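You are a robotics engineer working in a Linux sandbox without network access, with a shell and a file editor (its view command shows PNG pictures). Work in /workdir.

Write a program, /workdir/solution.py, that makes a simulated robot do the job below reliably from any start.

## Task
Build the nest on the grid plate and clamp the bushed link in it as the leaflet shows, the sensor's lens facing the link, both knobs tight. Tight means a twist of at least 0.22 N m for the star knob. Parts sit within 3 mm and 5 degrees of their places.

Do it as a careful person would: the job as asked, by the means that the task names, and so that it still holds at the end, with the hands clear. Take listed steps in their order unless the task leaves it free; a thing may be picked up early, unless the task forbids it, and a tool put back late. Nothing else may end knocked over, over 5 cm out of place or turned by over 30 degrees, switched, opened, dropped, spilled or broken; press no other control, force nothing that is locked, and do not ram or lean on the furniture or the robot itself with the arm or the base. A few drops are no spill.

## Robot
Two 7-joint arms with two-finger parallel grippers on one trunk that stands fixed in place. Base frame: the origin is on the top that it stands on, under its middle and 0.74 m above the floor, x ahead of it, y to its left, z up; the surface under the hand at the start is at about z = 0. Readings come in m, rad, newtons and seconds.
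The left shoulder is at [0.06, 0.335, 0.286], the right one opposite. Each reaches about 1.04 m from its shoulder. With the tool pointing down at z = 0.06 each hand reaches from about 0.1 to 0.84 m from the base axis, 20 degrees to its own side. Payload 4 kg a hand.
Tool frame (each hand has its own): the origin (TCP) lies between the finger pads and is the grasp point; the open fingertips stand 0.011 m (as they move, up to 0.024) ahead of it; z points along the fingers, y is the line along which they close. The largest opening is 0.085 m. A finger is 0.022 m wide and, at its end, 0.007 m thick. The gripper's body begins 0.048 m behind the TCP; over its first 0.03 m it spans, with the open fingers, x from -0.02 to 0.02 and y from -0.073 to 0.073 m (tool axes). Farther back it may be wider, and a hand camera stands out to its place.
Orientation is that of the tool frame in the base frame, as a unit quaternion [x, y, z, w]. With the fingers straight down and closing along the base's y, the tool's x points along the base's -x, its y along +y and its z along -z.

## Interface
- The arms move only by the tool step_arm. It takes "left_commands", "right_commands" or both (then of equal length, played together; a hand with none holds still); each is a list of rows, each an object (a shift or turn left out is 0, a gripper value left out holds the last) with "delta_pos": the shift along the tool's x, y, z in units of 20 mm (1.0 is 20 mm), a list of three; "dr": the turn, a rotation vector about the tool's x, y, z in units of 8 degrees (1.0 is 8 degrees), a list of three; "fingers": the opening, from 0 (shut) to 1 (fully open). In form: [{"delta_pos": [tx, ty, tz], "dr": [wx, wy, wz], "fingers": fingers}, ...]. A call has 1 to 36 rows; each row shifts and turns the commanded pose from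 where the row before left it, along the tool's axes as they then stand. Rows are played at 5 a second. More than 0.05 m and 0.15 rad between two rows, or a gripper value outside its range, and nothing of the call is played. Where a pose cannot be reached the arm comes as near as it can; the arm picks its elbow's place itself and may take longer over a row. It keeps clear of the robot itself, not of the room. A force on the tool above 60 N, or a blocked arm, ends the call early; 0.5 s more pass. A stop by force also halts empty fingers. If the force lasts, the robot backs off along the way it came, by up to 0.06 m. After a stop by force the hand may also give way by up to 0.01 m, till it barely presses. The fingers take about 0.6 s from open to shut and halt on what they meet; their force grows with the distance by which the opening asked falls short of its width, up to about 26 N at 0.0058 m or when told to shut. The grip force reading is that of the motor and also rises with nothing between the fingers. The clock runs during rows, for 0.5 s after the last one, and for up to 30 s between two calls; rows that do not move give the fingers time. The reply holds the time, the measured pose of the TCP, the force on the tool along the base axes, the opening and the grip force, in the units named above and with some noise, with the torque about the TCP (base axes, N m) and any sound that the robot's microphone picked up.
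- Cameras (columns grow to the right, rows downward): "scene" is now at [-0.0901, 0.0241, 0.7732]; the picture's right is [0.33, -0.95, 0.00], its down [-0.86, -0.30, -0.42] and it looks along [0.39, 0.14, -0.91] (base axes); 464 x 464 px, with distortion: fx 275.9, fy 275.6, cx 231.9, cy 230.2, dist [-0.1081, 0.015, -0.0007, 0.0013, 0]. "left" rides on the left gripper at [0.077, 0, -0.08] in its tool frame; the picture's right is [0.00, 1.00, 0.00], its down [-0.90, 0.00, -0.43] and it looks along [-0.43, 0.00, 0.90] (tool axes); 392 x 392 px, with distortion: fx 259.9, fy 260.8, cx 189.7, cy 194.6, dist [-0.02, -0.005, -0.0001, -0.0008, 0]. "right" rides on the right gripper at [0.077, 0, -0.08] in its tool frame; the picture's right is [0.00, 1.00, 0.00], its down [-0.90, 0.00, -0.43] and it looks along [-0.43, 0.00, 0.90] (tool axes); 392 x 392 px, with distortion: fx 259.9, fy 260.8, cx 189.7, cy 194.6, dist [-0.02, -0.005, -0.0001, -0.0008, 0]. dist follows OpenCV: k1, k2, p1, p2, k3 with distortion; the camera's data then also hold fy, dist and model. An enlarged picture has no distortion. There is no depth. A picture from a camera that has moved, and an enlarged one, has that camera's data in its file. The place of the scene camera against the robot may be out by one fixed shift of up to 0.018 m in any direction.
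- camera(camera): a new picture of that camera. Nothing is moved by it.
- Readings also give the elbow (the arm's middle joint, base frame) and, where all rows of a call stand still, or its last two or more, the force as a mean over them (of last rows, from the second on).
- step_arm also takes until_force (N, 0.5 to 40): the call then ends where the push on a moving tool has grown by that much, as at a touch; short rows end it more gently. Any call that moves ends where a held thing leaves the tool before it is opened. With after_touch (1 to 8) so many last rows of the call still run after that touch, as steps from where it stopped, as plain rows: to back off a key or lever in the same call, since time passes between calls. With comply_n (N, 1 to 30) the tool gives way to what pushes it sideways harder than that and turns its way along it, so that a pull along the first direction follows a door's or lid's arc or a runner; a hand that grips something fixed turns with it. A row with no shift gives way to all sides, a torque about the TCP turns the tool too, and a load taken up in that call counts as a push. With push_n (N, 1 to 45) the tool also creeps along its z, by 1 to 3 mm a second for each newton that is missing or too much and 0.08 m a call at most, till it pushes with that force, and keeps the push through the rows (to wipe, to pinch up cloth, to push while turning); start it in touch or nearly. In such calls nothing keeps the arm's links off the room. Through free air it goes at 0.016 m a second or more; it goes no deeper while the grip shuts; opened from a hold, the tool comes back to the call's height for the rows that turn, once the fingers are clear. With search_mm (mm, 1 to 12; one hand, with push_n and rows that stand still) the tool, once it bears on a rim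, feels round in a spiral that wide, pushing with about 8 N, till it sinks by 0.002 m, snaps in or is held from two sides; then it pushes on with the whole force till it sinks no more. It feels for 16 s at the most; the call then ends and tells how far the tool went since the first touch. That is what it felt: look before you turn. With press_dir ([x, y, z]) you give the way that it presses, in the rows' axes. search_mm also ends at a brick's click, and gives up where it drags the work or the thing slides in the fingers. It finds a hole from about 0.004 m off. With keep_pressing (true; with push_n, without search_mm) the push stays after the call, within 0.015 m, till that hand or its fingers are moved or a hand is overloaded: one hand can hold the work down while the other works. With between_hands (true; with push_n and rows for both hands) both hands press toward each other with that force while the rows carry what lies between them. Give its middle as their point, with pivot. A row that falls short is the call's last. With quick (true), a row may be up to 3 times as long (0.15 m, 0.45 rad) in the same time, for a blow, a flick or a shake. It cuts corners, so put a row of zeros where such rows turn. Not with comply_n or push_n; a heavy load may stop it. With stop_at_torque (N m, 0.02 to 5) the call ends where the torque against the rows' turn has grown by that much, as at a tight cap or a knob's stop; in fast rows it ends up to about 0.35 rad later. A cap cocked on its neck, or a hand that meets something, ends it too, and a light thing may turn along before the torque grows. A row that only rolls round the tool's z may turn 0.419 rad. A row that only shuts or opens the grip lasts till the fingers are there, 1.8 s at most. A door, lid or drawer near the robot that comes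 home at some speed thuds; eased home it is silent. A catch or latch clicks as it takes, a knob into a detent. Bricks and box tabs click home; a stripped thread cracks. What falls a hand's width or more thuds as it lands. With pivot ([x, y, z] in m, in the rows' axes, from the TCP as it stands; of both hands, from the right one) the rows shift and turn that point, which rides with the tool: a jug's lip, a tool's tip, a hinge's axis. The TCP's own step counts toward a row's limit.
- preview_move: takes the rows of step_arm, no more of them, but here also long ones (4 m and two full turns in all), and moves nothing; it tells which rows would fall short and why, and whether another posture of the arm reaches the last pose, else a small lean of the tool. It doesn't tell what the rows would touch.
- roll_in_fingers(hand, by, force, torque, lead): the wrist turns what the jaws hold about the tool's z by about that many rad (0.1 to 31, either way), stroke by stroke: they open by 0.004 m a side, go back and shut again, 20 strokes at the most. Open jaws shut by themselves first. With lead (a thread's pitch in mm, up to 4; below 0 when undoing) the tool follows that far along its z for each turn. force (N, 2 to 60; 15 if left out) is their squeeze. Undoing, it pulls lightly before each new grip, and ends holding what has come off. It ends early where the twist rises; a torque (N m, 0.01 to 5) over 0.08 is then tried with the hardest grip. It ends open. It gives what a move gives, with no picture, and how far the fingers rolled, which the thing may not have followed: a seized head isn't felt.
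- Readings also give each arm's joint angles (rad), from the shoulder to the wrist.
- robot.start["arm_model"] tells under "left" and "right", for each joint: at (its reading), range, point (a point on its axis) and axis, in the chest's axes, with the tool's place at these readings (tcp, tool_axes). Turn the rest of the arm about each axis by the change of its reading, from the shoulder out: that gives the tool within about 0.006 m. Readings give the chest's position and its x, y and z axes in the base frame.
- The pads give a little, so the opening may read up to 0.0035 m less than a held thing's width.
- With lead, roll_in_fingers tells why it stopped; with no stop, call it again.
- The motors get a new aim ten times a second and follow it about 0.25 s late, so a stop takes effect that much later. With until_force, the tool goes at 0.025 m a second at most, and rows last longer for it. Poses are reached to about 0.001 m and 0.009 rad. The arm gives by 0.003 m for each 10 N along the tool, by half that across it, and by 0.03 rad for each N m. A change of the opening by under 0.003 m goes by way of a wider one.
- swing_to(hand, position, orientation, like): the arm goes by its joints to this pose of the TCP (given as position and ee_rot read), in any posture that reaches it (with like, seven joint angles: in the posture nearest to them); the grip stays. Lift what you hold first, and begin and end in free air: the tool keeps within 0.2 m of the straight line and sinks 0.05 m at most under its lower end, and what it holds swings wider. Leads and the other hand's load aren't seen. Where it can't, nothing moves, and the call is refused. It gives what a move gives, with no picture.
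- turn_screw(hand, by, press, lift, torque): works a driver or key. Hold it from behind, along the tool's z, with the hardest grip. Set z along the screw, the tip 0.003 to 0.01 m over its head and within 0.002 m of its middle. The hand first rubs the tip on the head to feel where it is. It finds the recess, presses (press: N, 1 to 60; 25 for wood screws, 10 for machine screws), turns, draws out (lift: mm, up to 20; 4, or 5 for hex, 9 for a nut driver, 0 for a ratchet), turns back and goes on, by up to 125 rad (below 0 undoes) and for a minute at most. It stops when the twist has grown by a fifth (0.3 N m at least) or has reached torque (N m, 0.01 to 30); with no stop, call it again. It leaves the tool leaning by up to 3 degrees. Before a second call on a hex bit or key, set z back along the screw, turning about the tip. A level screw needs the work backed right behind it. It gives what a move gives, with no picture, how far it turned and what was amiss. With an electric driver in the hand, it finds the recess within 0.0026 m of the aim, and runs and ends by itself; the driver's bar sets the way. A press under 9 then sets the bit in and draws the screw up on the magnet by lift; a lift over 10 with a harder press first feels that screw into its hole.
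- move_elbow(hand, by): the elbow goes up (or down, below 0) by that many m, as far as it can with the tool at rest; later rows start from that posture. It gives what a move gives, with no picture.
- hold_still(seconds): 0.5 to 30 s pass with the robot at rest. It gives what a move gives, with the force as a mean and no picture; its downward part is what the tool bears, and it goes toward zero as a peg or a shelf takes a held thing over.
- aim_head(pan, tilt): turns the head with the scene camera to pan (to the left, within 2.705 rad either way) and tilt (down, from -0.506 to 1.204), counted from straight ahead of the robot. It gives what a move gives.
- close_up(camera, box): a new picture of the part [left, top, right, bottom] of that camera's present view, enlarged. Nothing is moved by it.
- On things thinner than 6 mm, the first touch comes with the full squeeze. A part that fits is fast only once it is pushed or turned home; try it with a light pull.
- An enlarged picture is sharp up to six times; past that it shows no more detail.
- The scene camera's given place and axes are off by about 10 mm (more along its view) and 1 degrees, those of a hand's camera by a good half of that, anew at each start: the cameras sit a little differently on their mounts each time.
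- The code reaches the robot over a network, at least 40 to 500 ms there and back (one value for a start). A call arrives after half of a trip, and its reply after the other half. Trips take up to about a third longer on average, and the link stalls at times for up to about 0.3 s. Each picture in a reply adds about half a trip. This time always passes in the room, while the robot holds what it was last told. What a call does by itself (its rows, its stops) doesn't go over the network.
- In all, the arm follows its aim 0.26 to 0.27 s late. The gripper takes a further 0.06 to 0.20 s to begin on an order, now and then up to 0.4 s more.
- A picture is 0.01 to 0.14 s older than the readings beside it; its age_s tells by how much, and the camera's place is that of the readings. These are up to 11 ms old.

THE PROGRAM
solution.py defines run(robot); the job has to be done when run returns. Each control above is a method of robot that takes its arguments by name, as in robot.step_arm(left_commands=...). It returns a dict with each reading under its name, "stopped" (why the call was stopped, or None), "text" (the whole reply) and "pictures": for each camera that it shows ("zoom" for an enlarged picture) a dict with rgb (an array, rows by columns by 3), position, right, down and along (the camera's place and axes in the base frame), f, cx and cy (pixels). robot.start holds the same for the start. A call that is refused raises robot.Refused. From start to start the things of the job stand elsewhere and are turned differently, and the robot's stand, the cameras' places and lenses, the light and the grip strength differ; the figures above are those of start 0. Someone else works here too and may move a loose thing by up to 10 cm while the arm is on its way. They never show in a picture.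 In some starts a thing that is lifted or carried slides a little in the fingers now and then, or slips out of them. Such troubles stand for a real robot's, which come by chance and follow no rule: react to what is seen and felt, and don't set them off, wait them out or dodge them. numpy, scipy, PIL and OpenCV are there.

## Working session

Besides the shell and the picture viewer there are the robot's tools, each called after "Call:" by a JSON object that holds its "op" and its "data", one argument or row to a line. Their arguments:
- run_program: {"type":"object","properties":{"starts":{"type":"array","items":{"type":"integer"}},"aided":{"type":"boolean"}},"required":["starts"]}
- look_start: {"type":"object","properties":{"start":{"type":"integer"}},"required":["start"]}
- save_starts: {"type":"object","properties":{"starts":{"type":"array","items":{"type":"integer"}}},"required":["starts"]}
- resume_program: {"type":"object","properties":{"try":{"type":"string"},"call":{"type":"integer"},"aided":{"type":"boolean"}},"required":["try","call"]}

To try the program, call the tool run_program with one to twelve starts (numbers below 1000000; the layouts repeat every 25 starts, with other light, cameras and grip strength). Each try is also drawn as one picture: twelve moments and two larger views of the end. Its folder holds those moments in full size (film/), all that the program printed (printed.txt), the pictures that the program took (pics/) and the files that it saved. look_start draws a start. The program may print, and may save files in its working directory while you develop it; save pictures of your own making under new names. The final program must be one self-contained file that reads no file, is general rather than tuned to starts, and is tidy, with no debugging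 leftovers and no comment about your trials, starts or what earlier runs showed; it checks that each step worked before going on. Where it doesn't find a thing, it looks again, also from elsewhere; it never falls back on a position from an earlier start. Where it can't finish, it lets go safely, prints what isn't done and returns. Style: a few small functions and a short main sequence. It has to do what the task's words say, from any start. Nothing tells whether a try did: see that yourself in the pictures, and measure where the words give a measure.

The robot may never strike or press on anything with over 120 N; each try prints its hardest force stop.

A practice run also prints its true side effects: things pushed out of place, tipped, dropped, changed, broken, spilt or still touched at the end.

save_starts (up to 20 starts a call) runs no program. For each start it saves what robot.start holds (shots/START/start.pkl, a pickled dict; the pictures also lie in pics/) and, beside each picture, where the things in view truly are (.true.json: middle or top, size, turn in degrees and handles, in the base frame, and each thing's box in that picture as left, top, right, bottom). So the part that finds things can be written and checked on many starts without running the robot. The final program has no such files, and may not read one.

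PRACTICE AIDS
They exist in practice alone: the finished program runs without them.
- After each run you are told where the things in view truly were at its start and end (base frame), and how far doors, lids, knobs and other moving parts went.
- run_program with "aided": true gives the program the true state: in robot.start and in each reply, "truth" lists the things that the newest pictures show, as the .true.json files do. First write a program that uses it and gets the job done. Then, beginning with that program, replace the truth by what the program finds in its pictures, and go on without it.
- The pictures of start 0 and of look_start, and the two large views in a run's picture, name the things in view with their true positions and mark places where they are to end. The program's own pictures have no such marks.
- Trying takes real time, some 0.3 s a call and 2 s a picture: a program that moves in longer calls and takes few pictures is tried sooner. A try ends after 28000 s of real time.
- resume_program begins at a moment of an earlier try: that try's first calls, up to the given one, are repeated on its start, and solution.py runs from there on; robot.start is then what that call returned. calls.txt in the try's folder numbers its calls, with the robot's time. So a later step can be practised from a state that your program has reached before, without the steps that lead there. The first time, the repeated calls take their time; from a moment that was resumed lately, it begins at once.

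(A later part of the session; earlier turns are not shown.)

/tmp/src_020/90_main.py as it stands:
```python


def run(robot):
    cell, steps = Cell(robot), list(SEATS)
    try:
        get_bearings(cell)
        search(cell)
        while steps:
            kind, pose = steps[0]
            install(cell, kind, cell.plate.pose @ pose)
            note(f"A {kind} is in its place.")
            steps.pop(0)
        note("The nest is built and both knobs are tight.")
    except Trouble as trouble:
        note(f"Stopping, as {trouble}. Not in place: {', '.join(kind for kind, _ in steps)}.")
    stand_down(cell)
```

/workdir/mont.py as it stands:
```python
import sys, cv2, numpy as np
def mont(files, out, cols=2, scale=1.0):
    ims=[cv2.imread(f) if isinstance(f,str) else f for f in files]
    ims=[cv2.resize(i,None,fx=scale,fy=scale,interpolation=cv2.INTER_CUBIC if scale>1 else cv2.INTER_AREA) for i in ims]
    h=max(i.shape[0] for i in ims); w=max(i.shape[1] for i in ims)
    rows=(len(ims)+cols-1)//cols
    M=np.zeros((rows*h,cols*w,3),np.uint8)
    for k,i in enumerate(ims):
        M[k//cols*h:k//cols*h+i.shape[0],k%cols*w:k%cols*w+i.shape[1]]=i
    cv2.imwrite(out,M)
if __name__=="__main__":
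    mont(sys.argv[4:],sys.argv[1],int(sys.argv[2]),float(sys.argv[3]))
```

```bash
cd /workdir && cat src/00_head.py src/10_shapes.py src/15_parts.py src/16_seats.py
```

```text
"""Builds the nest for link C-52 on the grid plate and clamps the bushed link in it.

The plate's holes calibrate the cameras. Every part is found by fitting the outline of its
solid model to the pictures, gripped in a pose that is checked for reach and clearance, seen
again in the fingers, felt home and then looked at in its place.
Lengths are in metres and poses are 4x4 matrices in the base frame, unless said otherwise.
"""
from collections import namedtuple
from functools import cache, cached_property, reduce

import cv2
import numpy as np
from scipy import ndimage
from scipy.optimize import least_squares
from scipy.spatial.transform import Rotation

MM = 0.001
UP = np.array([0.0, 0.0, 1.0])


class Trouble(Exception):
    """A step did not work out."""


class Refusal(Trouble):
    """The robot would not do what was asked, and did not move."""


# ---------------------------------------------------------------- poses

def shift(x=0.0, y=0.0, z=0.0):
    pose = np.eye(4)
    pose[:3, 3] = x, y, z
    return pose


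def turn(axis, degrees):
    pose = np.eye(4)
    pose[:3, :3] = Rotation.from_euler(axis, degrees, degrees=True).as_matrix()
    return pose


def nudge(twist):
    """The pose made of a shift (first three numbers) and a rotation vector (last three)."""
    pose = shift(*twist[:3])
    pose[:3, :3] = cv2.Rodrigues(np.array(twist[3:6], float))[0]
    return pose


def twist_of(pose):
    return np.r_[pose[:3, 3], Rotation.from_matrix(pose[:3, :3]).as_rotvec()]


def inverse(pose):
    return np.linalg.inv(pose)


def place(pose, points):
    return points @ pose[:3, :3].T + pose[:3, 3]


def local(pose, points):
    return (points - pose[:3, 3]) @ pose[:3, :3]


def unit(vectors):
    return vectors / (np.linalg.norm(vectors, axis=-1, keepdims=True) + 1e-12)


def ramp(values, low, high):
    return np.clip((values - low) / (high - low), 0, 1)


def heading(pose):
    return np.degrees(np.arctan2(pose[1, 0], pose[0, 0]))


def lean(pose):
    """Degrees between the pose's z axis and the vertical."""
    return np.degrees(np.arccos(np.clip(pose[2, 2], -1, 1)))


def apart(a, b):
    return np.linalg.norm(a[:3, 3] - b[:3, 3])


# ---------------------------------------------------------------- solid models

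def ring(radius, z, x=0.0, y=0.0, lobes=0.0):
    """Points and tangents round a level circle, or round a six-lobed star (in mm)."""
    a = np.linspace(0, 2 * np.pi, int(np.clip(radius * 3, 16, 60)), endpoint=False)
    curve = lambda t: np.stack([x + (radius + lobes * np.cos(6 * t)) * np.cos(t),
                                y + (radius + lobes * np.cos(6 * t)) * np.sin(t), z + 0 * t], 1)
    return np.c_[curve(a) * MM, unit(curve(a + 1e-3) - curve(a))]


def line(a, b):
    """Points and tangents along a straight edge (in mm)."""
    a, b = np.array(a, float), np.array(b, float)
    count = int(np.clip(np.linalg.norm(b - a) / 2.5, 2, 24))
    points = a + (np.arange(count)[:, None] + 0.5) / count * (b - a)
    return np.c_[points * MM, np.tile(unit(b - a), (count, 1))]


def loop(*corners):
    return np.vstack([line(a, b) for a, b in zip(corners, corners[1:] + corners[:1])])


def box_edges(x0, x1, y0, y1, z0, z1):
    corners = (x0, y0), (x1, y0), (x1, y1), (x0, y1)
    return np.vstack([loop(*[(x, y, z) for x, y in corners]) for z in (z0, z1)]
                     + [line((x, y, z0), (x, y, z1)) for x, y in corners])


class Shape:
    """Upright cones (x, y, z0, z1, r0, r1), boxes (x0, x1, y0, y1, z0, z1) and edges, in mm."""

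    def __init__(self, cones=(), boxes=(), edges=(), shank=0):
        self.shank = shank * MM
        self.cones = np.array(cones, float).reshape(-1, 6) * MM
        self.boxes = np.array(boxes, float).reshape(-1, 6) * MM
        self.edges = np.vstack(edges) if edges else np.zeros((0, 6))
        bounds = [(x - max(r), x + max(r), y - max(r), y + max(r), z0, z1)
                  for x, y, z0, z1, *r in self.cones] + list(self.boxes)
        low, high = np.min(bounds, 0)[::2], np.max(bounds, 0)[1::2]
        self.middle, self.size = (low + high) / 2, high - low
        self.radius = np.linalg.norm(self.size) / 2

    def scatter(self, count, shallowest, deepest):
        """Points spread through the shape, between two depths under its surface."""
        points = self.middle + self.size * (np.random.default_rng(0).random((count, 3)) - 0.5)
        depths = -self.distance(points)
        return points[(depths > shallowest) & (depths < deepest)]

    @cached_property
    def skin(self):
        return self.scatter(max(20000, int(self.size.prod() / (1.5 * MM) ** 3)), 0, 0.5 * MM)

    @cached_property
    def core(self):
        points = self.scatter(1500, MM, np.inf)
        return points[points[:, 2] > self.shank][:40]

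    def distance(self, points):
        """Signed distance from points in the shape's frame to its surface."""
        x, y, z = np.ascontiguousarray(np.moveaxis(points, -1, 0))
        nearest = np.full(x.shape, np.inf)
        sides = []
        for cx, cy, z0, z1, r0, r1 in self.cones:
            radius = r0 if r0 == r1 else np.interp(z, (z0, z1), (r0, r1))
            sides.append([np.sqrt((x - cx) ** 2 + (y - cy) ** 2) - radius, np.maximum(z0 - z, z - z1)])
        for x0, x1, y0, y1, z0, z1 in self.boxes:
            sides.append([np.maximum(x0 - x, x - x1), np.maximum(y0 - y, y - y1),
                          np.maximum(z0 - z, z - z1)])
        for gaps in sides:
            outside = np.sqrt(sum(np.maximum(gap, 0) ** 2 for gap in gaps))
            nearest = np.minimum(nearest, outside + np.minimum(reduce(np.maximum, gaps), 0))
        return nearest

    def hides(self, points, eye, depth=0.4 * MM):
        """Which points' lines to the eye pass that deep through the shape (all in its frame)."""
        way = eye - points + 1e-9
        start = 1.5 * MM / np.linalg.norm(way, axis=1)
        hidden = np.zeros(len(points), bool)
        for box in self.boxes:
            low, high = (box[::2] + depth - points) / way, (box[1::2] - depth - points) / way
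            hidden |= (np.maximum(np.minimum(low, high).max(1), start) < np.minimum(np.maximum(low, high).min(1), 1))
        for x, y, z0, z1, r0, r1 in self.cones:
            low, high = (z0 + depth - points[:, 2]) / way[:, 2], (z1 - depth - points[:, 2]) / way[:, 2]
            enter, leave = np.maximum(np.minimum(low, high), start), np.minimum(np.maximum(low, high), 1)
            dx, dy = points[:, 0] - x, points[:, 1] - y
            closest = np.clip(-(dx * way[:, 0] + dy * way[:, 1]) / (way[:, 0] ** 2 + way[:, 1] ** 2), enter, leave)
            for t in [closest] if r0 == r1 else [closest, enter, leave]:
                radius = r0 + (r1 - r0) * (points[:, 2] + t * way[:, 2] - z0) / (z1 - z0) - depth
                hidden |= (enter < leave) & ((dx + t * way[:, 0]) ** 2 + (dy + t * way[:, 1]) ** 2 < radius ** 2)
        return hidden

    def outline(self, eye):
        """Points and tangents of the edges and rims that the eye sees."""
        edges = [self.edges]
        for x, y, z0, z1, r0, r1 in self.cones / MM:
            if z1 - z0 > 4:
                dx, dy, dz = eye / MM - (x, y, z0)
                cosine = (r0 + (r1 - r0) * dz / (z1 - z0)) / (np.hypot(dx, dy) + 1e-9)
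                for side in (-1, 1) if abs(cosine) < 1 else ():
                    a = np.arctan2(dy, dx) + side * np.arccos(cosine)
                    edges.append(line(*[(x + r * np.cos(a), y + r * np.sin(a), z)
                                        for r, z in ((r0, z0), (r1, z1))]))
        edges = np.vstack(edges)
        return edges[~self.hides(edges[:, :3], eye)]


# ---------------------------------------------------------------- the kit (mm, z up from the foot)

def peg(cones, edges, boxes=()):
    """A part that stands on a shank which fits the plate's holes."""
    return Shape([(0, 0, 0, 14, 5.8, 5.8)] + cones, boxes, [ring(5.3, 0.4)] + edges, shank=14)


def link_shapes():
    """The whole link, and the same with only the edges of its tab."""
    eyes = [ring(r, z, x) for x in (-100, 100) for r, z in ((17, 16), (7.1, 16), (17, 0))]
    arms = [line((24 * s, 14 * t, z), (84 * s, 10.8 * t, z))
            for s in (-1, 1) for t in (-1, 1) for z in (0, 14.7)]
    tab = [line((11.7 * s, -24, z), (11.7 * s, -55, z)) for s in (-1, 1) for z in (0, 15)]
    tab.append(line((-5, -63, 15), (5, -63, 15)))
    cones = [(0, 0, 0, 34, 24, 24), (100, 0, 0, 16, 17, 17), (-100, 0, 0, 16, 17, 17)]
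    boxes = [(-85, 85, -11, 11, 0, 15), (-11.7, 11.7, -63, 0, 0, 15)]
    hub = [ring(24, 34), ring(14.4, 34), ring(24, 0)]
    return Shape(cones, boxes, hub + eyes + arms + tab), Shape((), boxes + [(-20, 20, -20, 20, 0, 34)], tab)


def sensor_shape():
    """The lens looks along -y."""
    lens = [(5.2 * np.cos(a), -11.9, 45.6 + 5.2 * np.sin(a)) for a in np.arange(8) * np.pi / 4]
    return peg([], [box_edges(-10.6, 10.6, -10.6, 10.6, 14.5, 59.3), loop(*lens),
                    loop((-7, -10.8, 33), (7, -10.8, 33), (7, -10.8, 54), (-7, -10.8, 54)),
                    loop((-6.9, -10.5, 60.1), (6.9, -10.5, 60.1), (6.9, -4, 60.1), (-6.9, -4, 60.1))],
               [(-10.8, 10.8, -10.8, 10.8, 14.2, 59.6)])


# Points and normals on the sensor's dark window, and on the dark patch on top at that side.
SENSOR_MARKS = np.array([(x * MM, -11.1 * MM, z * MM, 0, -1, 0) for x in (-4, 0, 4) for z in (36, 43, 50)]
                        + [(x * MM, y * MM, 60.2 * MM, 0, 0, 1) for x in (-3, 0, 3) for y in (-8.2, -7.2, -6.2)])

GRID = [(x, y) for x in (-75, -25, 25, 75) for y in (-100, -50, 0, 50, 100)]
STUDS = [(25, 50), (25, -50)]
HOLES = [spot for spot in GRID if spot not in STUDS]
BOARD_HOLES = [(x, y) for x in (-81, -27, 27, 81) for y in (-29, 29)]
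PLATE_TOP = 32 * MM

LINK, LINK_TAB = link_shapes()
SHAPES = {
    "pad": peg([(0, 0, 14, 35, 11.9, 11.9), (0, 0, 35, 38, 11.9, 8.5)], [ring(8.5, 38), ring(11.9, 14.3)]),
    "pin": peg([(0, 0, 14, 35.5, 11.9, 11.9), (0, 0, 35.5, 51.8, 6.6, 6.6), (0, 0, 51.8, 60, 6.6, 2.9)],
               [ring(11.3, 35.5), ring(11.8, 13.8), ring(2.9, 60)]),
    "post": peg([(0, 0, 14, 53.2, 10, 10), (0, 0, 53.2, 54, 10, 9.3)], [ring(9.5, 53.9), ring(9.9, 13.9)]),
    "sensor": sensor_shape(),
    "link": LINK,
    "bush": Shape([(0, 0, 0, 25.5, 14.1, 14.1), (0, 0, 25.5, 34.5, 17.9, 17.9)], (),
                  [ring(17.9, 33.3), ring(17.8, 25.5), ring(14.1, 1.8), ring(7.3, 35.1), ring(5.2, 35.1)]),
    "strap": Shape((), [(-11.9, 11.9, -61.3, 61.3, 0, 12)],
                   [box_edges(-11.9, 11.9, -61.3, 61.3, 0, 12), ring(5, 12), ring(5, 0)]),
    "washer": Shape([(0, 0, 0, 6, 13, 13)], (), [ring(r, z) for r in (13, 4.5) for z in (6, 0)]),
    "knob": Shape([(0, 0, 0, 9, 9, 9)] + [(0, 0, z, z + 3.25, 17.6, 17.6) for z in (9, 12.25, 15.5, 18.75)], (),
                  [ring(16.8, 22, lobes=1.2), ring(4.3, 22), ring(17.1, 9.3, lobes=1.4), ring(9, 0), ring(4, 0)]),
    "stand": Shape([(x, 0, z, z + 2.5, r, r) for x in (-30, 30) for z, r in ((3, 7.5), (5.4, 7.5), (8, 3.3))],
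                   [(-50, 50, -16, 16, 0, 3)], [loop((-50, -16, 3), (50, -16, 3), (50, 16, 3), (-50, 16, 3))]),
    "board": Shape((), [(-108, 108, -56, 56, 0, 22)],
                   [box_edges(-108, 108, -56, 56, 0, 22)] + [ring(6, 22, x, y) for x, y in BOARD_HOLES]),
    "plate": Shape([(x, y, 0, 68, 4, 4) for x, y in STUDS] + [(x, y, 0, 4, 8, 8) for x, y in STUDS],
                   [(-105, 105, -130, 130, -32, 0), (-100, 100, -150, 150, -32, -18)],
                   [ring(8.8, 0, x, y) for x, y in HOLES]
                   + [loop((-105, -130, 0), (105, -130, 0), (105, 130, 0), (-105, 130, 0))]),
    "stud": Shape([(0, 0, 0, 68, 4, 4)]),
    "leaflet": Shape((), [(-2, 2, -210, 210, 0, 305)],
                     [loop((-2, -210, 0), (-2, 210, 0), (-2, 210, 305), (-2, -210, 305))]),
    "slab": Shape((), [(0, 2000, -2000, 2000, -2000, 2000)]),
    "mast": Shape([(0, 0, 0, 140, 52, 52)], [(-60, 78, -24, 24, 70, 135)]),
    "pole": Shape([(0, 0, 0, 750, 24, 24)]),
    "shoulder": Shape([(0, 0, 0, 335, 58, 58)]),
}
LEAFLET_LEAN = 30
LEAFLET_DEPTH = 0.2


# What is loose on the bench: how many, their paint, and the turn that leaves them as they are.
Kind = namedtuple("Kind", "count tint period")
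KINDS = {"board": Kind(1, "blue", 180), "stand": Kind(1, "blue", 180), "link": Kind(1, "pale", 360),
         "strap": Kind(2, "black", 180), "bush": Kind(1, "orange", 0), "knob": Kind(2, "yellow", 60),
         "sensor": Kind(1, "yellow", 360), "pin": Kind(2, "yellow", 0), "pad": Kind(3, "black", 0),
         "washer": Kind(2, "pale", 0), "post": Kind(2, "pale", 0)}


class Thing:
    def __init__(self, kind, pose, upright=True, shape=None):
        self.kind, self.pose, self.shape = kind, pose, shape or SHAPES[kind]
        self.upright = upright      # it stands the right way up on a known level
        self.placed = False         # it sits in its seat
        self.sharpness = 0.0        # pixels per metre in the picture that gave its pose

    @property
    def middle(self):
        return place(self.pose, self.shape.middle)

    def hides(self, points, eye, depth=0.0):
        hidden, way = np.zeros(len(points), bool), eye - points
        along = np.clip(np.sum((self.middle - points) * way, 1) / np.sum(way ** 2, 1), 0, 1)
        near = np.sum((points + along[:, None] * way - self.middle) ** 2, 1) < (self.shape.radius - depth) ** 2
        if near.any():
            hidden[near] = self.shape.hides(local(self.pose, points[near]), local(self.pose, eye), depth)
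        return hidden


def faces(kind, pose):
    """The pose, and the same turned over if the part's two faces are alike."""
    return [pose] + [pose @ shift(z=SHAPES[kind].size[2]) @ turn("y", 180)] * (kind in ("washer", "strap"))


def squared(kind, pose):
    """The plainest form of a pose: face up if both faces are alike, y level if the part is round."""
    pose = min(faces(kind, pose), key=lean)
    if not KINDS[kind].period and lean(pose) > 5:
        pose = pose @ turn("z", np.degrees(np.arctan2(pose[2, 1], pose[2, 0])))
    return pose


def nearest_twin(kind, pose, other):
    """Of the poses that give much the same outline, the one that is turned most like the other."""
    step = {"sensor": 90, "link": 180}.get(kind, KINDS[kind].period or 3)
    twins = [face @ turn("z", spin) for face in faces(kind, pose) for spin in range(0, 360, step)]
    return max(twins, key=lambda twin: np.sum(twin[:3, :3] * other[:3, :3]))


def clearance(balls, things, far=0.045):
    """The gaps (sets, things) between each set of balls (sets, n, 4: middle, radius) and each thing."""
    points, radii = balls[..., :3].reshape(-1, 3), balls[..., 3].ravel()
    lengths, gaps = np.sum(points ** 2, 1), np.full((len(things), len(points)), far)
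    for gap, thing in zip(gaps, things):
        middle = thing.middle
        near = np.flatnonzero(lengths - 2 * points @ middle + middle @ middle < (thing.shape.radius + far + radii) ** 2)
        if len(near):
            gap[near] = np.minimum(thing.shape.distance(local(thing.pose, points[near])) - radii[near], far)
    return gaps.reshape(len(things), len(balls), -1).min(-1).T


def carried(balls, poses):
    """The balls moved by each of the poses."""
    middles = balls[:, :3] @ poses[:, :3, :3].transpose(0, 2, 1) + poses[:, None, :3, 3]
    return np.concatenate([middles, np.broadcast_to(balls[:, 3:], middles.shape[:2] + (1,))], -1)


def seat(x, y, z, yaw=0):
    return shift(x * MM, y * MM, z * MM) @ turn("z", yaw)


# The leaflet's steps in their order: each part's pose on the plate, whose x points to the leaflet.
SEATS = ([("pad", seat(x, y, -14)) for x, y in ((-25, -50), (-25, 50), (-75, 0))]
         + [("pin", seat(-25, y, -14)) for y in (-100, 100)]
         + [("post", seat(75, y, -14)) for y in (-50, 50)]
         + [("sensor", seat(25, 100, -14, -90)), ("link", seat(-25, 0, 24, -90)), ("bush", seat(-25, 0, 32.5))]
         + [("strap", seat(x, y, 40, 90)) for x, y in STUDS]
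         + [("washer", seat(x, y, 52)) for x, y in STUDS]
         + [("knob", seat(x, y, 58)) for x, y in STUDS])
# How far above its seat each part begins to enter it.
ENTRY = {"pad": 14 * MM, "pin": 14 * MM, "post": 14 * MM, "sensor": 14 * MM, "link": 22 * MM,
         "bush": 25.5 * MM, "strap": 28 * MM, "washer": 16 * MM, "knob": 10 * MM}
THREAD = 7.5 * MM       # how far a knob screws down
THREAD_PITCH = 1.25     # mm
# Twists on a knob (N m): what the job asks for, where spinning it down ends, and where nipping it up ends.
TIGHT, SNUG, HAND_TIGHT = 0.22, 0.35, 0.58
```

```bash
cd /workdir && cat src/70_plan.py src/90_main.py
```

```text
# ---------------------------------------------------------------- planning grips

ROUND = range(0, 360, 15)


def across(width, height, bites, yaws=(0,), cost=0.0, along=0):
    """Grips on a level line through a part (mm). Bites tell how far the tips reach past the line."""
    return [(turn("z", yaw) @ shift(along * MM, 0, height * MM), width * MM, bite * MM, cost + 1.2 * rank)
            for yaw in yaws for rank, bite in enumerate(bites)]


GRIPS = {
    "pad": across(23.8, 27, (9, 6, 3)) + across(23.8, 19, (4,), cost=3),
    "pin": across(23.8, 27, (9, 6, 3)) + across(23.8, 19, (4,), cost=3),
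    "post": across(19.8, 42, (11, 6, 3)) + across(19.8, 30, (6, 3), cost=1.5),
    "sensor": across(22, 48, (11, 7, 4), (90, 270)) + across(22, 30, (6, 3), (90, 270), 2)
              + across(22, 48, (9, 4), (0, 180), 3) + across(22, 28, (6, 3), (0, 180), 4),
    "link": across(48, 27, (8, 5), (90, 270)) + across(48, 27, (8,), (45, 135, 225, 315), 1),
    "bush": across(35.8, 31, (4, 2)) + across(28.2, 12, (6,), cost=4),
    "strap": across(24, 7, (4.5, 3), (90,))
             + across(24, 7, (4.5,), (90,), 3, 25) + across(24, 7, (4.5,), (90,), 3, -25),
    "washer": across(26, 4, (2.8, 2)),
    "knob": across(35, 15, (6, 3)) + across(35, 19, (2,), cost=2),
}
# The turns about its own axis that make no difference to gripping or seating a part.
SPINS = {kind: [0] if kind in ("sensor", "link") else [0, 180] if kind == "strap" else ROUND for kind in GRIPS}

Hold = namedtuple("Hold", "cost pose width opening")       # pose: the tool's in the part's frame
Goals = namedtuple("Goals", "poses costs seats")           # seats: how many of the first are the seat
Plan = namedtuple("Plan", "cost part arm hold goals")


@cache
def swept_balls(width, opening):
    """The gripper's bulk as it comes to a part and shuts on it."""
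    return gripper_balls(opening) + (0, 0, tip_ahead(width) - tip_ahead(opening), 0)


def off_itself(kind, options):
    """Those of the holds, all of one width and opening, that keep the open fingers off the part."""
    balls = carried(swept_balls(options[0].width, options[0].opening), np.array([hold.pose for hold in options]))
    least = min(1.5 * MM, 0.3 * (options[0].opening - options[0].width))
    return [hold for hold, gap in zip(options, clearance(balls, [Thing(kind, np.eye(4))])) if gap > least]


@cache
def holds(kind):
    """The proper ways to hold a part, best first."""
    found, tilts = [], [(tilt, DOWN @ turn("y", tilt)) for tilt in range(-180, 180, 10)]
    for line, width, bite, cost in GRIPS[kind]:
        for play, play_cost in ((10 * MM, 0), (5 * MM, 1.5)):
            options = [Hold(cost + play_cost + 1.5 * bool(aside) + abs(tilt) / 100,
                            line @ turned @ shift(aside, 0, bite - tip_ahead(width)), width, width + play)
                       for tilt, turned in tilts for aside in (0, 5 * MM, -5 * MM)]
            found += off_itself(kind, options)
    return sorted(found, key=lambda hold: hold.cost)


def makeshift_holds(part, chance):
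    """Pinches from above, tried at random, for a part that lies where no proper hold has room."""
    found = []
    for _ in range(9000):
        tips = nudge([0, 0, 0, *chance.normal(0, 0.25, 2), 0]) @ turn("z", chance.uniform(0, 360)) @ DOWN
        tips[:3, 3] = part.middle + chance.normal(0, 0.2 * part.shape.radius, 3)
        tips = inverse(part.pose) @ tips
        points = local(tips, part.shape.skin)
        points = points[(np.abs(points[:, 0]) < 11 * MM) & (points[:, 2] < 0)]
        firm = points[(np.abs(points[:, 0]) < 9 * MM) & (points[:, 2] < -2 * MM), 1]
        if len(firm) < 30 or np.ptp(points[:, 1]) > min(np.ptp(firm) + 1.5 * MM, 0.07):
            continue
        low, high = points[:, 1].min(), points[:, 1].max()
        skew = points[points[:, 1] < low + 2 * MM].mean(0) - points[points[:, 1] > high - 2 * MM].mean(0)
        width, play = round(high - low, 3), chance.choice([3, 5, 8]) * MM
        cost = (4 + 9 * MM / play + (np.hypot(*skew[::2]) / (0.2 * width)) ** 2 + (8 * MM / points[:, 2].min()) ** 2
                + (local(tips, part.shape.middle)[0] / 0.02) ** 2)
        if cost < 20:
            pose = tips @ shift(0, (low + high) / 2, -tip_ahead(width))
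            found += off_itself(part.kind, [Hold(cost, pose, width, width + play)])
    return sorted(found, key=lambda hold: hold.cost)


def crowding(gaps, far=0.02):
    """The cost of passing close to things; without end where a gap is too small."""
    cost = lambda gap: (3 * MM / np.clip(gap, 1e-4, far)) ** 1.5
    return np.sum(np.where(gaps > 0.7 * MM, cost(gaps) - cost(far), np.inf), -1)


def hand_costs(cell, part, hold, tools, limits):
    """The costs of coming to the tool poses from above, as far as the gripper alone goes."""
    things, balls = [thing for thing in cell.obstacles() if thing is not part], swept_balls(hold.width, hold.opening)
    slants = np.degrees(np.arccos(np.clip(-tools[:, 2, 2], -1, 1)))
    costs = np.where(slants < 72, (slants / 35) ** 2 + (tools[:, 2, 1] / 0.3) ** 2, np.inf)
    gaps = np.full((len(tools), len(things)), 0.02)
    for height in (0, 0.012, 0.03):
        good = np.flatnonzero(costs + crowding(gaps) < limits)
        if not len(good):
            break
        gaps[good] = np.minimum(gaps[good], clearance(carried(balls, shift(z=height) @ tools[good]), things, 0.02))
    return costs + crowding(gaps)


def arm_costs(arm, part, hold, tools, costs, limit):
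    """Adds what the arm's posture costs, for the cheaper ones of the tool poses."""
    costs = costs + failure_costs(arm, tools)
    good = np.flatnonzero(costs < limit)
    good, result = good[np.argsort(costs[good])[:48]], np.full(len(tools), np.inf)
    if len(good):
        joints, reached = arm.linkage.solve(tools[good])
        easy = reached & (costs[good] + strain(joints) < limit)
        good, joints = good[easy], joints[easy]
    if len(good):
        above, reached = arm.linkage.solve(shift(z=HOVER) @ tools[good], joints)
        balls = swept_balls(hold.width, hold.opening)
        gaps = arm.gaps(np.vstack([joints, above]), balls[balls[:, 3] > 24 * MM], part)
        extra = (crowding(gaps / 4, 0.01).reshape(2, -1).max(0) + np.maximum(strain(joints), strain(above))
                 + 0.1 * np.abs(joints - arm.joints).max(1))
        result[good] = np.where(reached, costs[good] + extra, np.inf)
    return result


def best_goal(arm, part, hold, goals, limit):
    """The cost and the index of the best goal for a part that is held so."""
    extras = goals.costs.copy()
    if part.kind == "knob" and (np.hypot(*place(hold.pose, 0.015 * UP)[:2]) > 2 * MM or lean(hold.pose) < 177):
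        extras[:goals.seats] = np.inf       # the wrist can only turn a knob that lies on its axis
    tools = goals.poses @ hold.pose
    costs = arm_costs(arm, part, hold, tools, extras + hand_costs(arm.cell, part, hold, tools, limit - extras), limit)
    return costs.min(), costs.argmin()


def plan_transfer(cell, part, options, goals, limit):
    """The best of the holds with which the part can be taken and brought to one of the goals, or None."""
    spins, best = np.array([turn("z", spin) for spin in SPINS[part.kind]]), None
    for hold in options:
        spare = limit - hold.cost - goals.costs.min() - 0.5
        if spare < 0:
            break
        tools = part.pose @ spins @ hold.pose
        hand = hand_costs(cell, part, hold, tools, spare)
        for arm in cell.arms if hand.min() < spare else ():
            starts = hold.cost + 0.3 * arm.parked + arm_costs(arm, part, hold, tools, hand, spare)
            if starts.min() + goals.costs.min() < limit:
                cost = starts.min() + best_goal(arm, part, hold, goals, limit - starts.min())[0]
                if cost < limit:
                    spun = hold._replace(pose=spins[starts.argmin()] @ hold.pose)
                    limit, best = cost, Plan(cost, part, arm, spun, goals)
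    return best


def free_spots(cell, part):
    """A few open places on the bench: new ones, handy for the arms, near the part and the plate."""
    points = bench_points(cell, 0.025).reshape(-1, 3)
    x, y, _ = local(cell.plate.pose, points).T
    things = [thing for thing in cell.obstacles()[1:] if thing is not part]
    gaps = clearance(np.c_[points + 0.02 * UP, 0 * x][:, None], things, 0.25).min(1) - part.shape.radius
    reaches = [np.linalg.norm(points[:, :2] - arm.linkage.points[0, :2], axis=1) for arm in cell.arms]
    costs = (0.6 * np.linalg.norm(points - part.middle, axis=1) + np.hypot(x, y)
             + 2 * np.min(np.abs(np.array(reaches) - 0.42), 0) + 10 * np.maximum(0.08 - gaps, 0))
    costs[(gaps < 0.012) | (points[:, 2] > 0) | (x < -0.28) | (x > 0.3) | (np.abs(y) > 0.5)] = np.inf
    for spot in [part.middle] + cell.stopovers:
        costs += 2 * (np.linalg.norm(points[:, :2] - spot[:2], axis=1) < 0.07)
    spots = []
    while len(spots) < 5 and np.isfinite(costs.min()):
        spots.append(points[costs.argmin()])
        costs[np.linalg.norm(points - spots[-1], axis=1) < 0.12] = np.inf
    return spots


def righting_costs(cell, poses):
    """How hard it is for the arms to take a part that lies so from above its top end."""
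    bearings = np.degrees(np.arctan2(poses[:, 1, 2], poses[:, 0, 2]))
    ways = np.array([turn("z", bearing) @ turn("y", 45) @ DOWN for bearing in bearings])
    ways[:, :3, 3] = poses[:, :3, 3]
    costs = []
    for arm in cell.arms:
        for flip in (0, 180):
            joints, reached = arm.linkage.solve(ways @ turn("z", flip))
            balls = gripper_balls(0.03)
            costs.append(np.where(reached, strain(joints), 15)
                         + crowding(arm.gaps(joints, balls[balls[:, 3] > 24 * MM], arm.load) / 4, 0.01))
    return np.minimum(np.min(costs, 0), 15)


def goals_for(cell, part, seat, detour_cost):
    """Where a part may be brought: to its seat, or else onto the bench, upright or lying handily."""
    seats = [seat @ turn("z", spin) for spin in (SPINS[part.kind] if seat is not None else ())]
    spots = [shift(*spot) for spot in free_spots(cell, part)]
    laid = lambda attitude: [spot @ resting(part.kind, turn("z", yaw) @ attitude) for spot in spots for yaw in ROUND]
    ranks = 0.5 * np.repeat(np.arange(len(spots)), len(ROUND))
    poses, costs = seats + laid(np.eye(4)), np.r_[np.zeros(len(seats)), detour_cost + ranks]
    if lean(part.pose) > 20 and spots:
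        attitudes = [shift(*-part.pose[:3, 3]) @ part.pose]
        if lean(part.pose) > 120:
            attitudes = [turn("y", 90) @ turn("z", spin) for spin in range(0, 360, 90)]
        for attitude in attitudes:
            poses += laid(attitude)
            costs = np.r_[costs, 2 * detour_cost + ranks + righting_costs(cell, np.array(poses[-len(ranks):]))]
    return Goals(np.array(poses), costs, len(seats))


def lying_on(cell, part):
    """The parts whose middles lie over a part."""
    return [other for other in cell.parts
            if other.middle[2] > part.middle[2] and part.hides(other.middle[None], part.middle - 10 * UP)[0]]


def next_plan(cell, kind, seat, attempt):
    """What to take next so as to fill the seat: a part for it, or one that is in the way."""
    loose = [part for part in cell.parts if part.kind in GRIPS and not part.placed]
    loose.sort(key=lambda part: not part.upright)
    in_nest = [part for part in loose if np.abs(local(cell.plate.pose, part.middle)[:2] / (0.105, 0.13)).max() < 1]
    wanted = ([part for part in in_nest if not any(other in in_nest for other in lying_on(cell, part))]
              or [part for part in loose if part.kind == kind])
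    near = [part for part in loose if part not in wanted
            and any(np.linalg.norm(part.middle - other.middle) < part.shape.radius + 0.08 for other in wanted)]
    best = None
    for parts, proper, limit in ((wanted, True, 50), (wanted, False, 70), (near, True, 40)):
        for part in parts:
            goals = goals_for(cell, part, seat if part.kind == kind and proper else None, 12 + 4 * attempt)
            options = holds(part.kind) if proper else makeshift_holds(part, cell.chance)
            if len(goals.poses):
                best = plan_transfer(cell, part, options, goals, best.cost if best else limit + 10 * attempt) or best
        if best:
            return best
    raise Trouble(f"no way to take a {kind} was found")


def run(robot):
    cell = Cell(robot)
    try:
        get_bearings(cell)
        search(cell)
        for _ in range(2 * len(SEATS)):
            if seats := open_seats(cell):
                install(cell, *seats[0])
    except Exception as error:      # whatever went wrong, the hands must let go safely
        note(f"Stopping: {error}.")
    stand_down(cell)
    undone = ", ".join(kind for kind, _ in open_seats(cell))
    note(f"Not in place: {undone}." if undone else "The nest is built and both knobs are tight.")
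```

```bash
cd /workdir && P=runs/038_start89/pics; python3 - <<'E'
import cv2
from mont import mont
P='runs/038_start89/pics/'
fs=['463_zoom','466_left','467_zoom','472_zoom','476_zoom','482_zoom','485_zoom','487_zoom','489_zoom','494_left','495_zoom','496_zoom','501_zoom','505_zoom','519_zoom','522_zoom','524_zoom','579_zoom','581_zoom','583_zoom']
ims=[]
for f in fs:
    im=cv2.imread(P+f+'.png'); im=cv2.resize(im,(320,320)); cv2.putText(im,f,(3,14),0,0.5,(0,255,255),1); ims.append(im)
mont(ims,'v/k89.png',5)
E
sed -n 405,428p runs/038_start89/calls.txt | tr '\n' ';'
```

```text
405 767.8 s step_arm;406 768.0 s close_up;407 769.7 s swing_to;408 772.5 s swing_to;409 772.7 s close_up;410 774.5 s step_arm;411 777.0 s step_arm;412 778.3 s step_arm;413 779.4 s step_arm;414 781.5 s step_arm;415 781.7 s close_up;416 784.8 s swing_to;417 786.0 s swing_to;418 786.2 s camera;419 786.5 s close_up;420 788.1 s step_arm;421 790.6 s step_arm;422 791.9 s step_arm;423 794.2 s step_arm;424 794.4 s close_up;425 796.5 s swing_to;426 798.7 s swing_to;427 800.9 s swing_to;428 801.1 s close_up;
```

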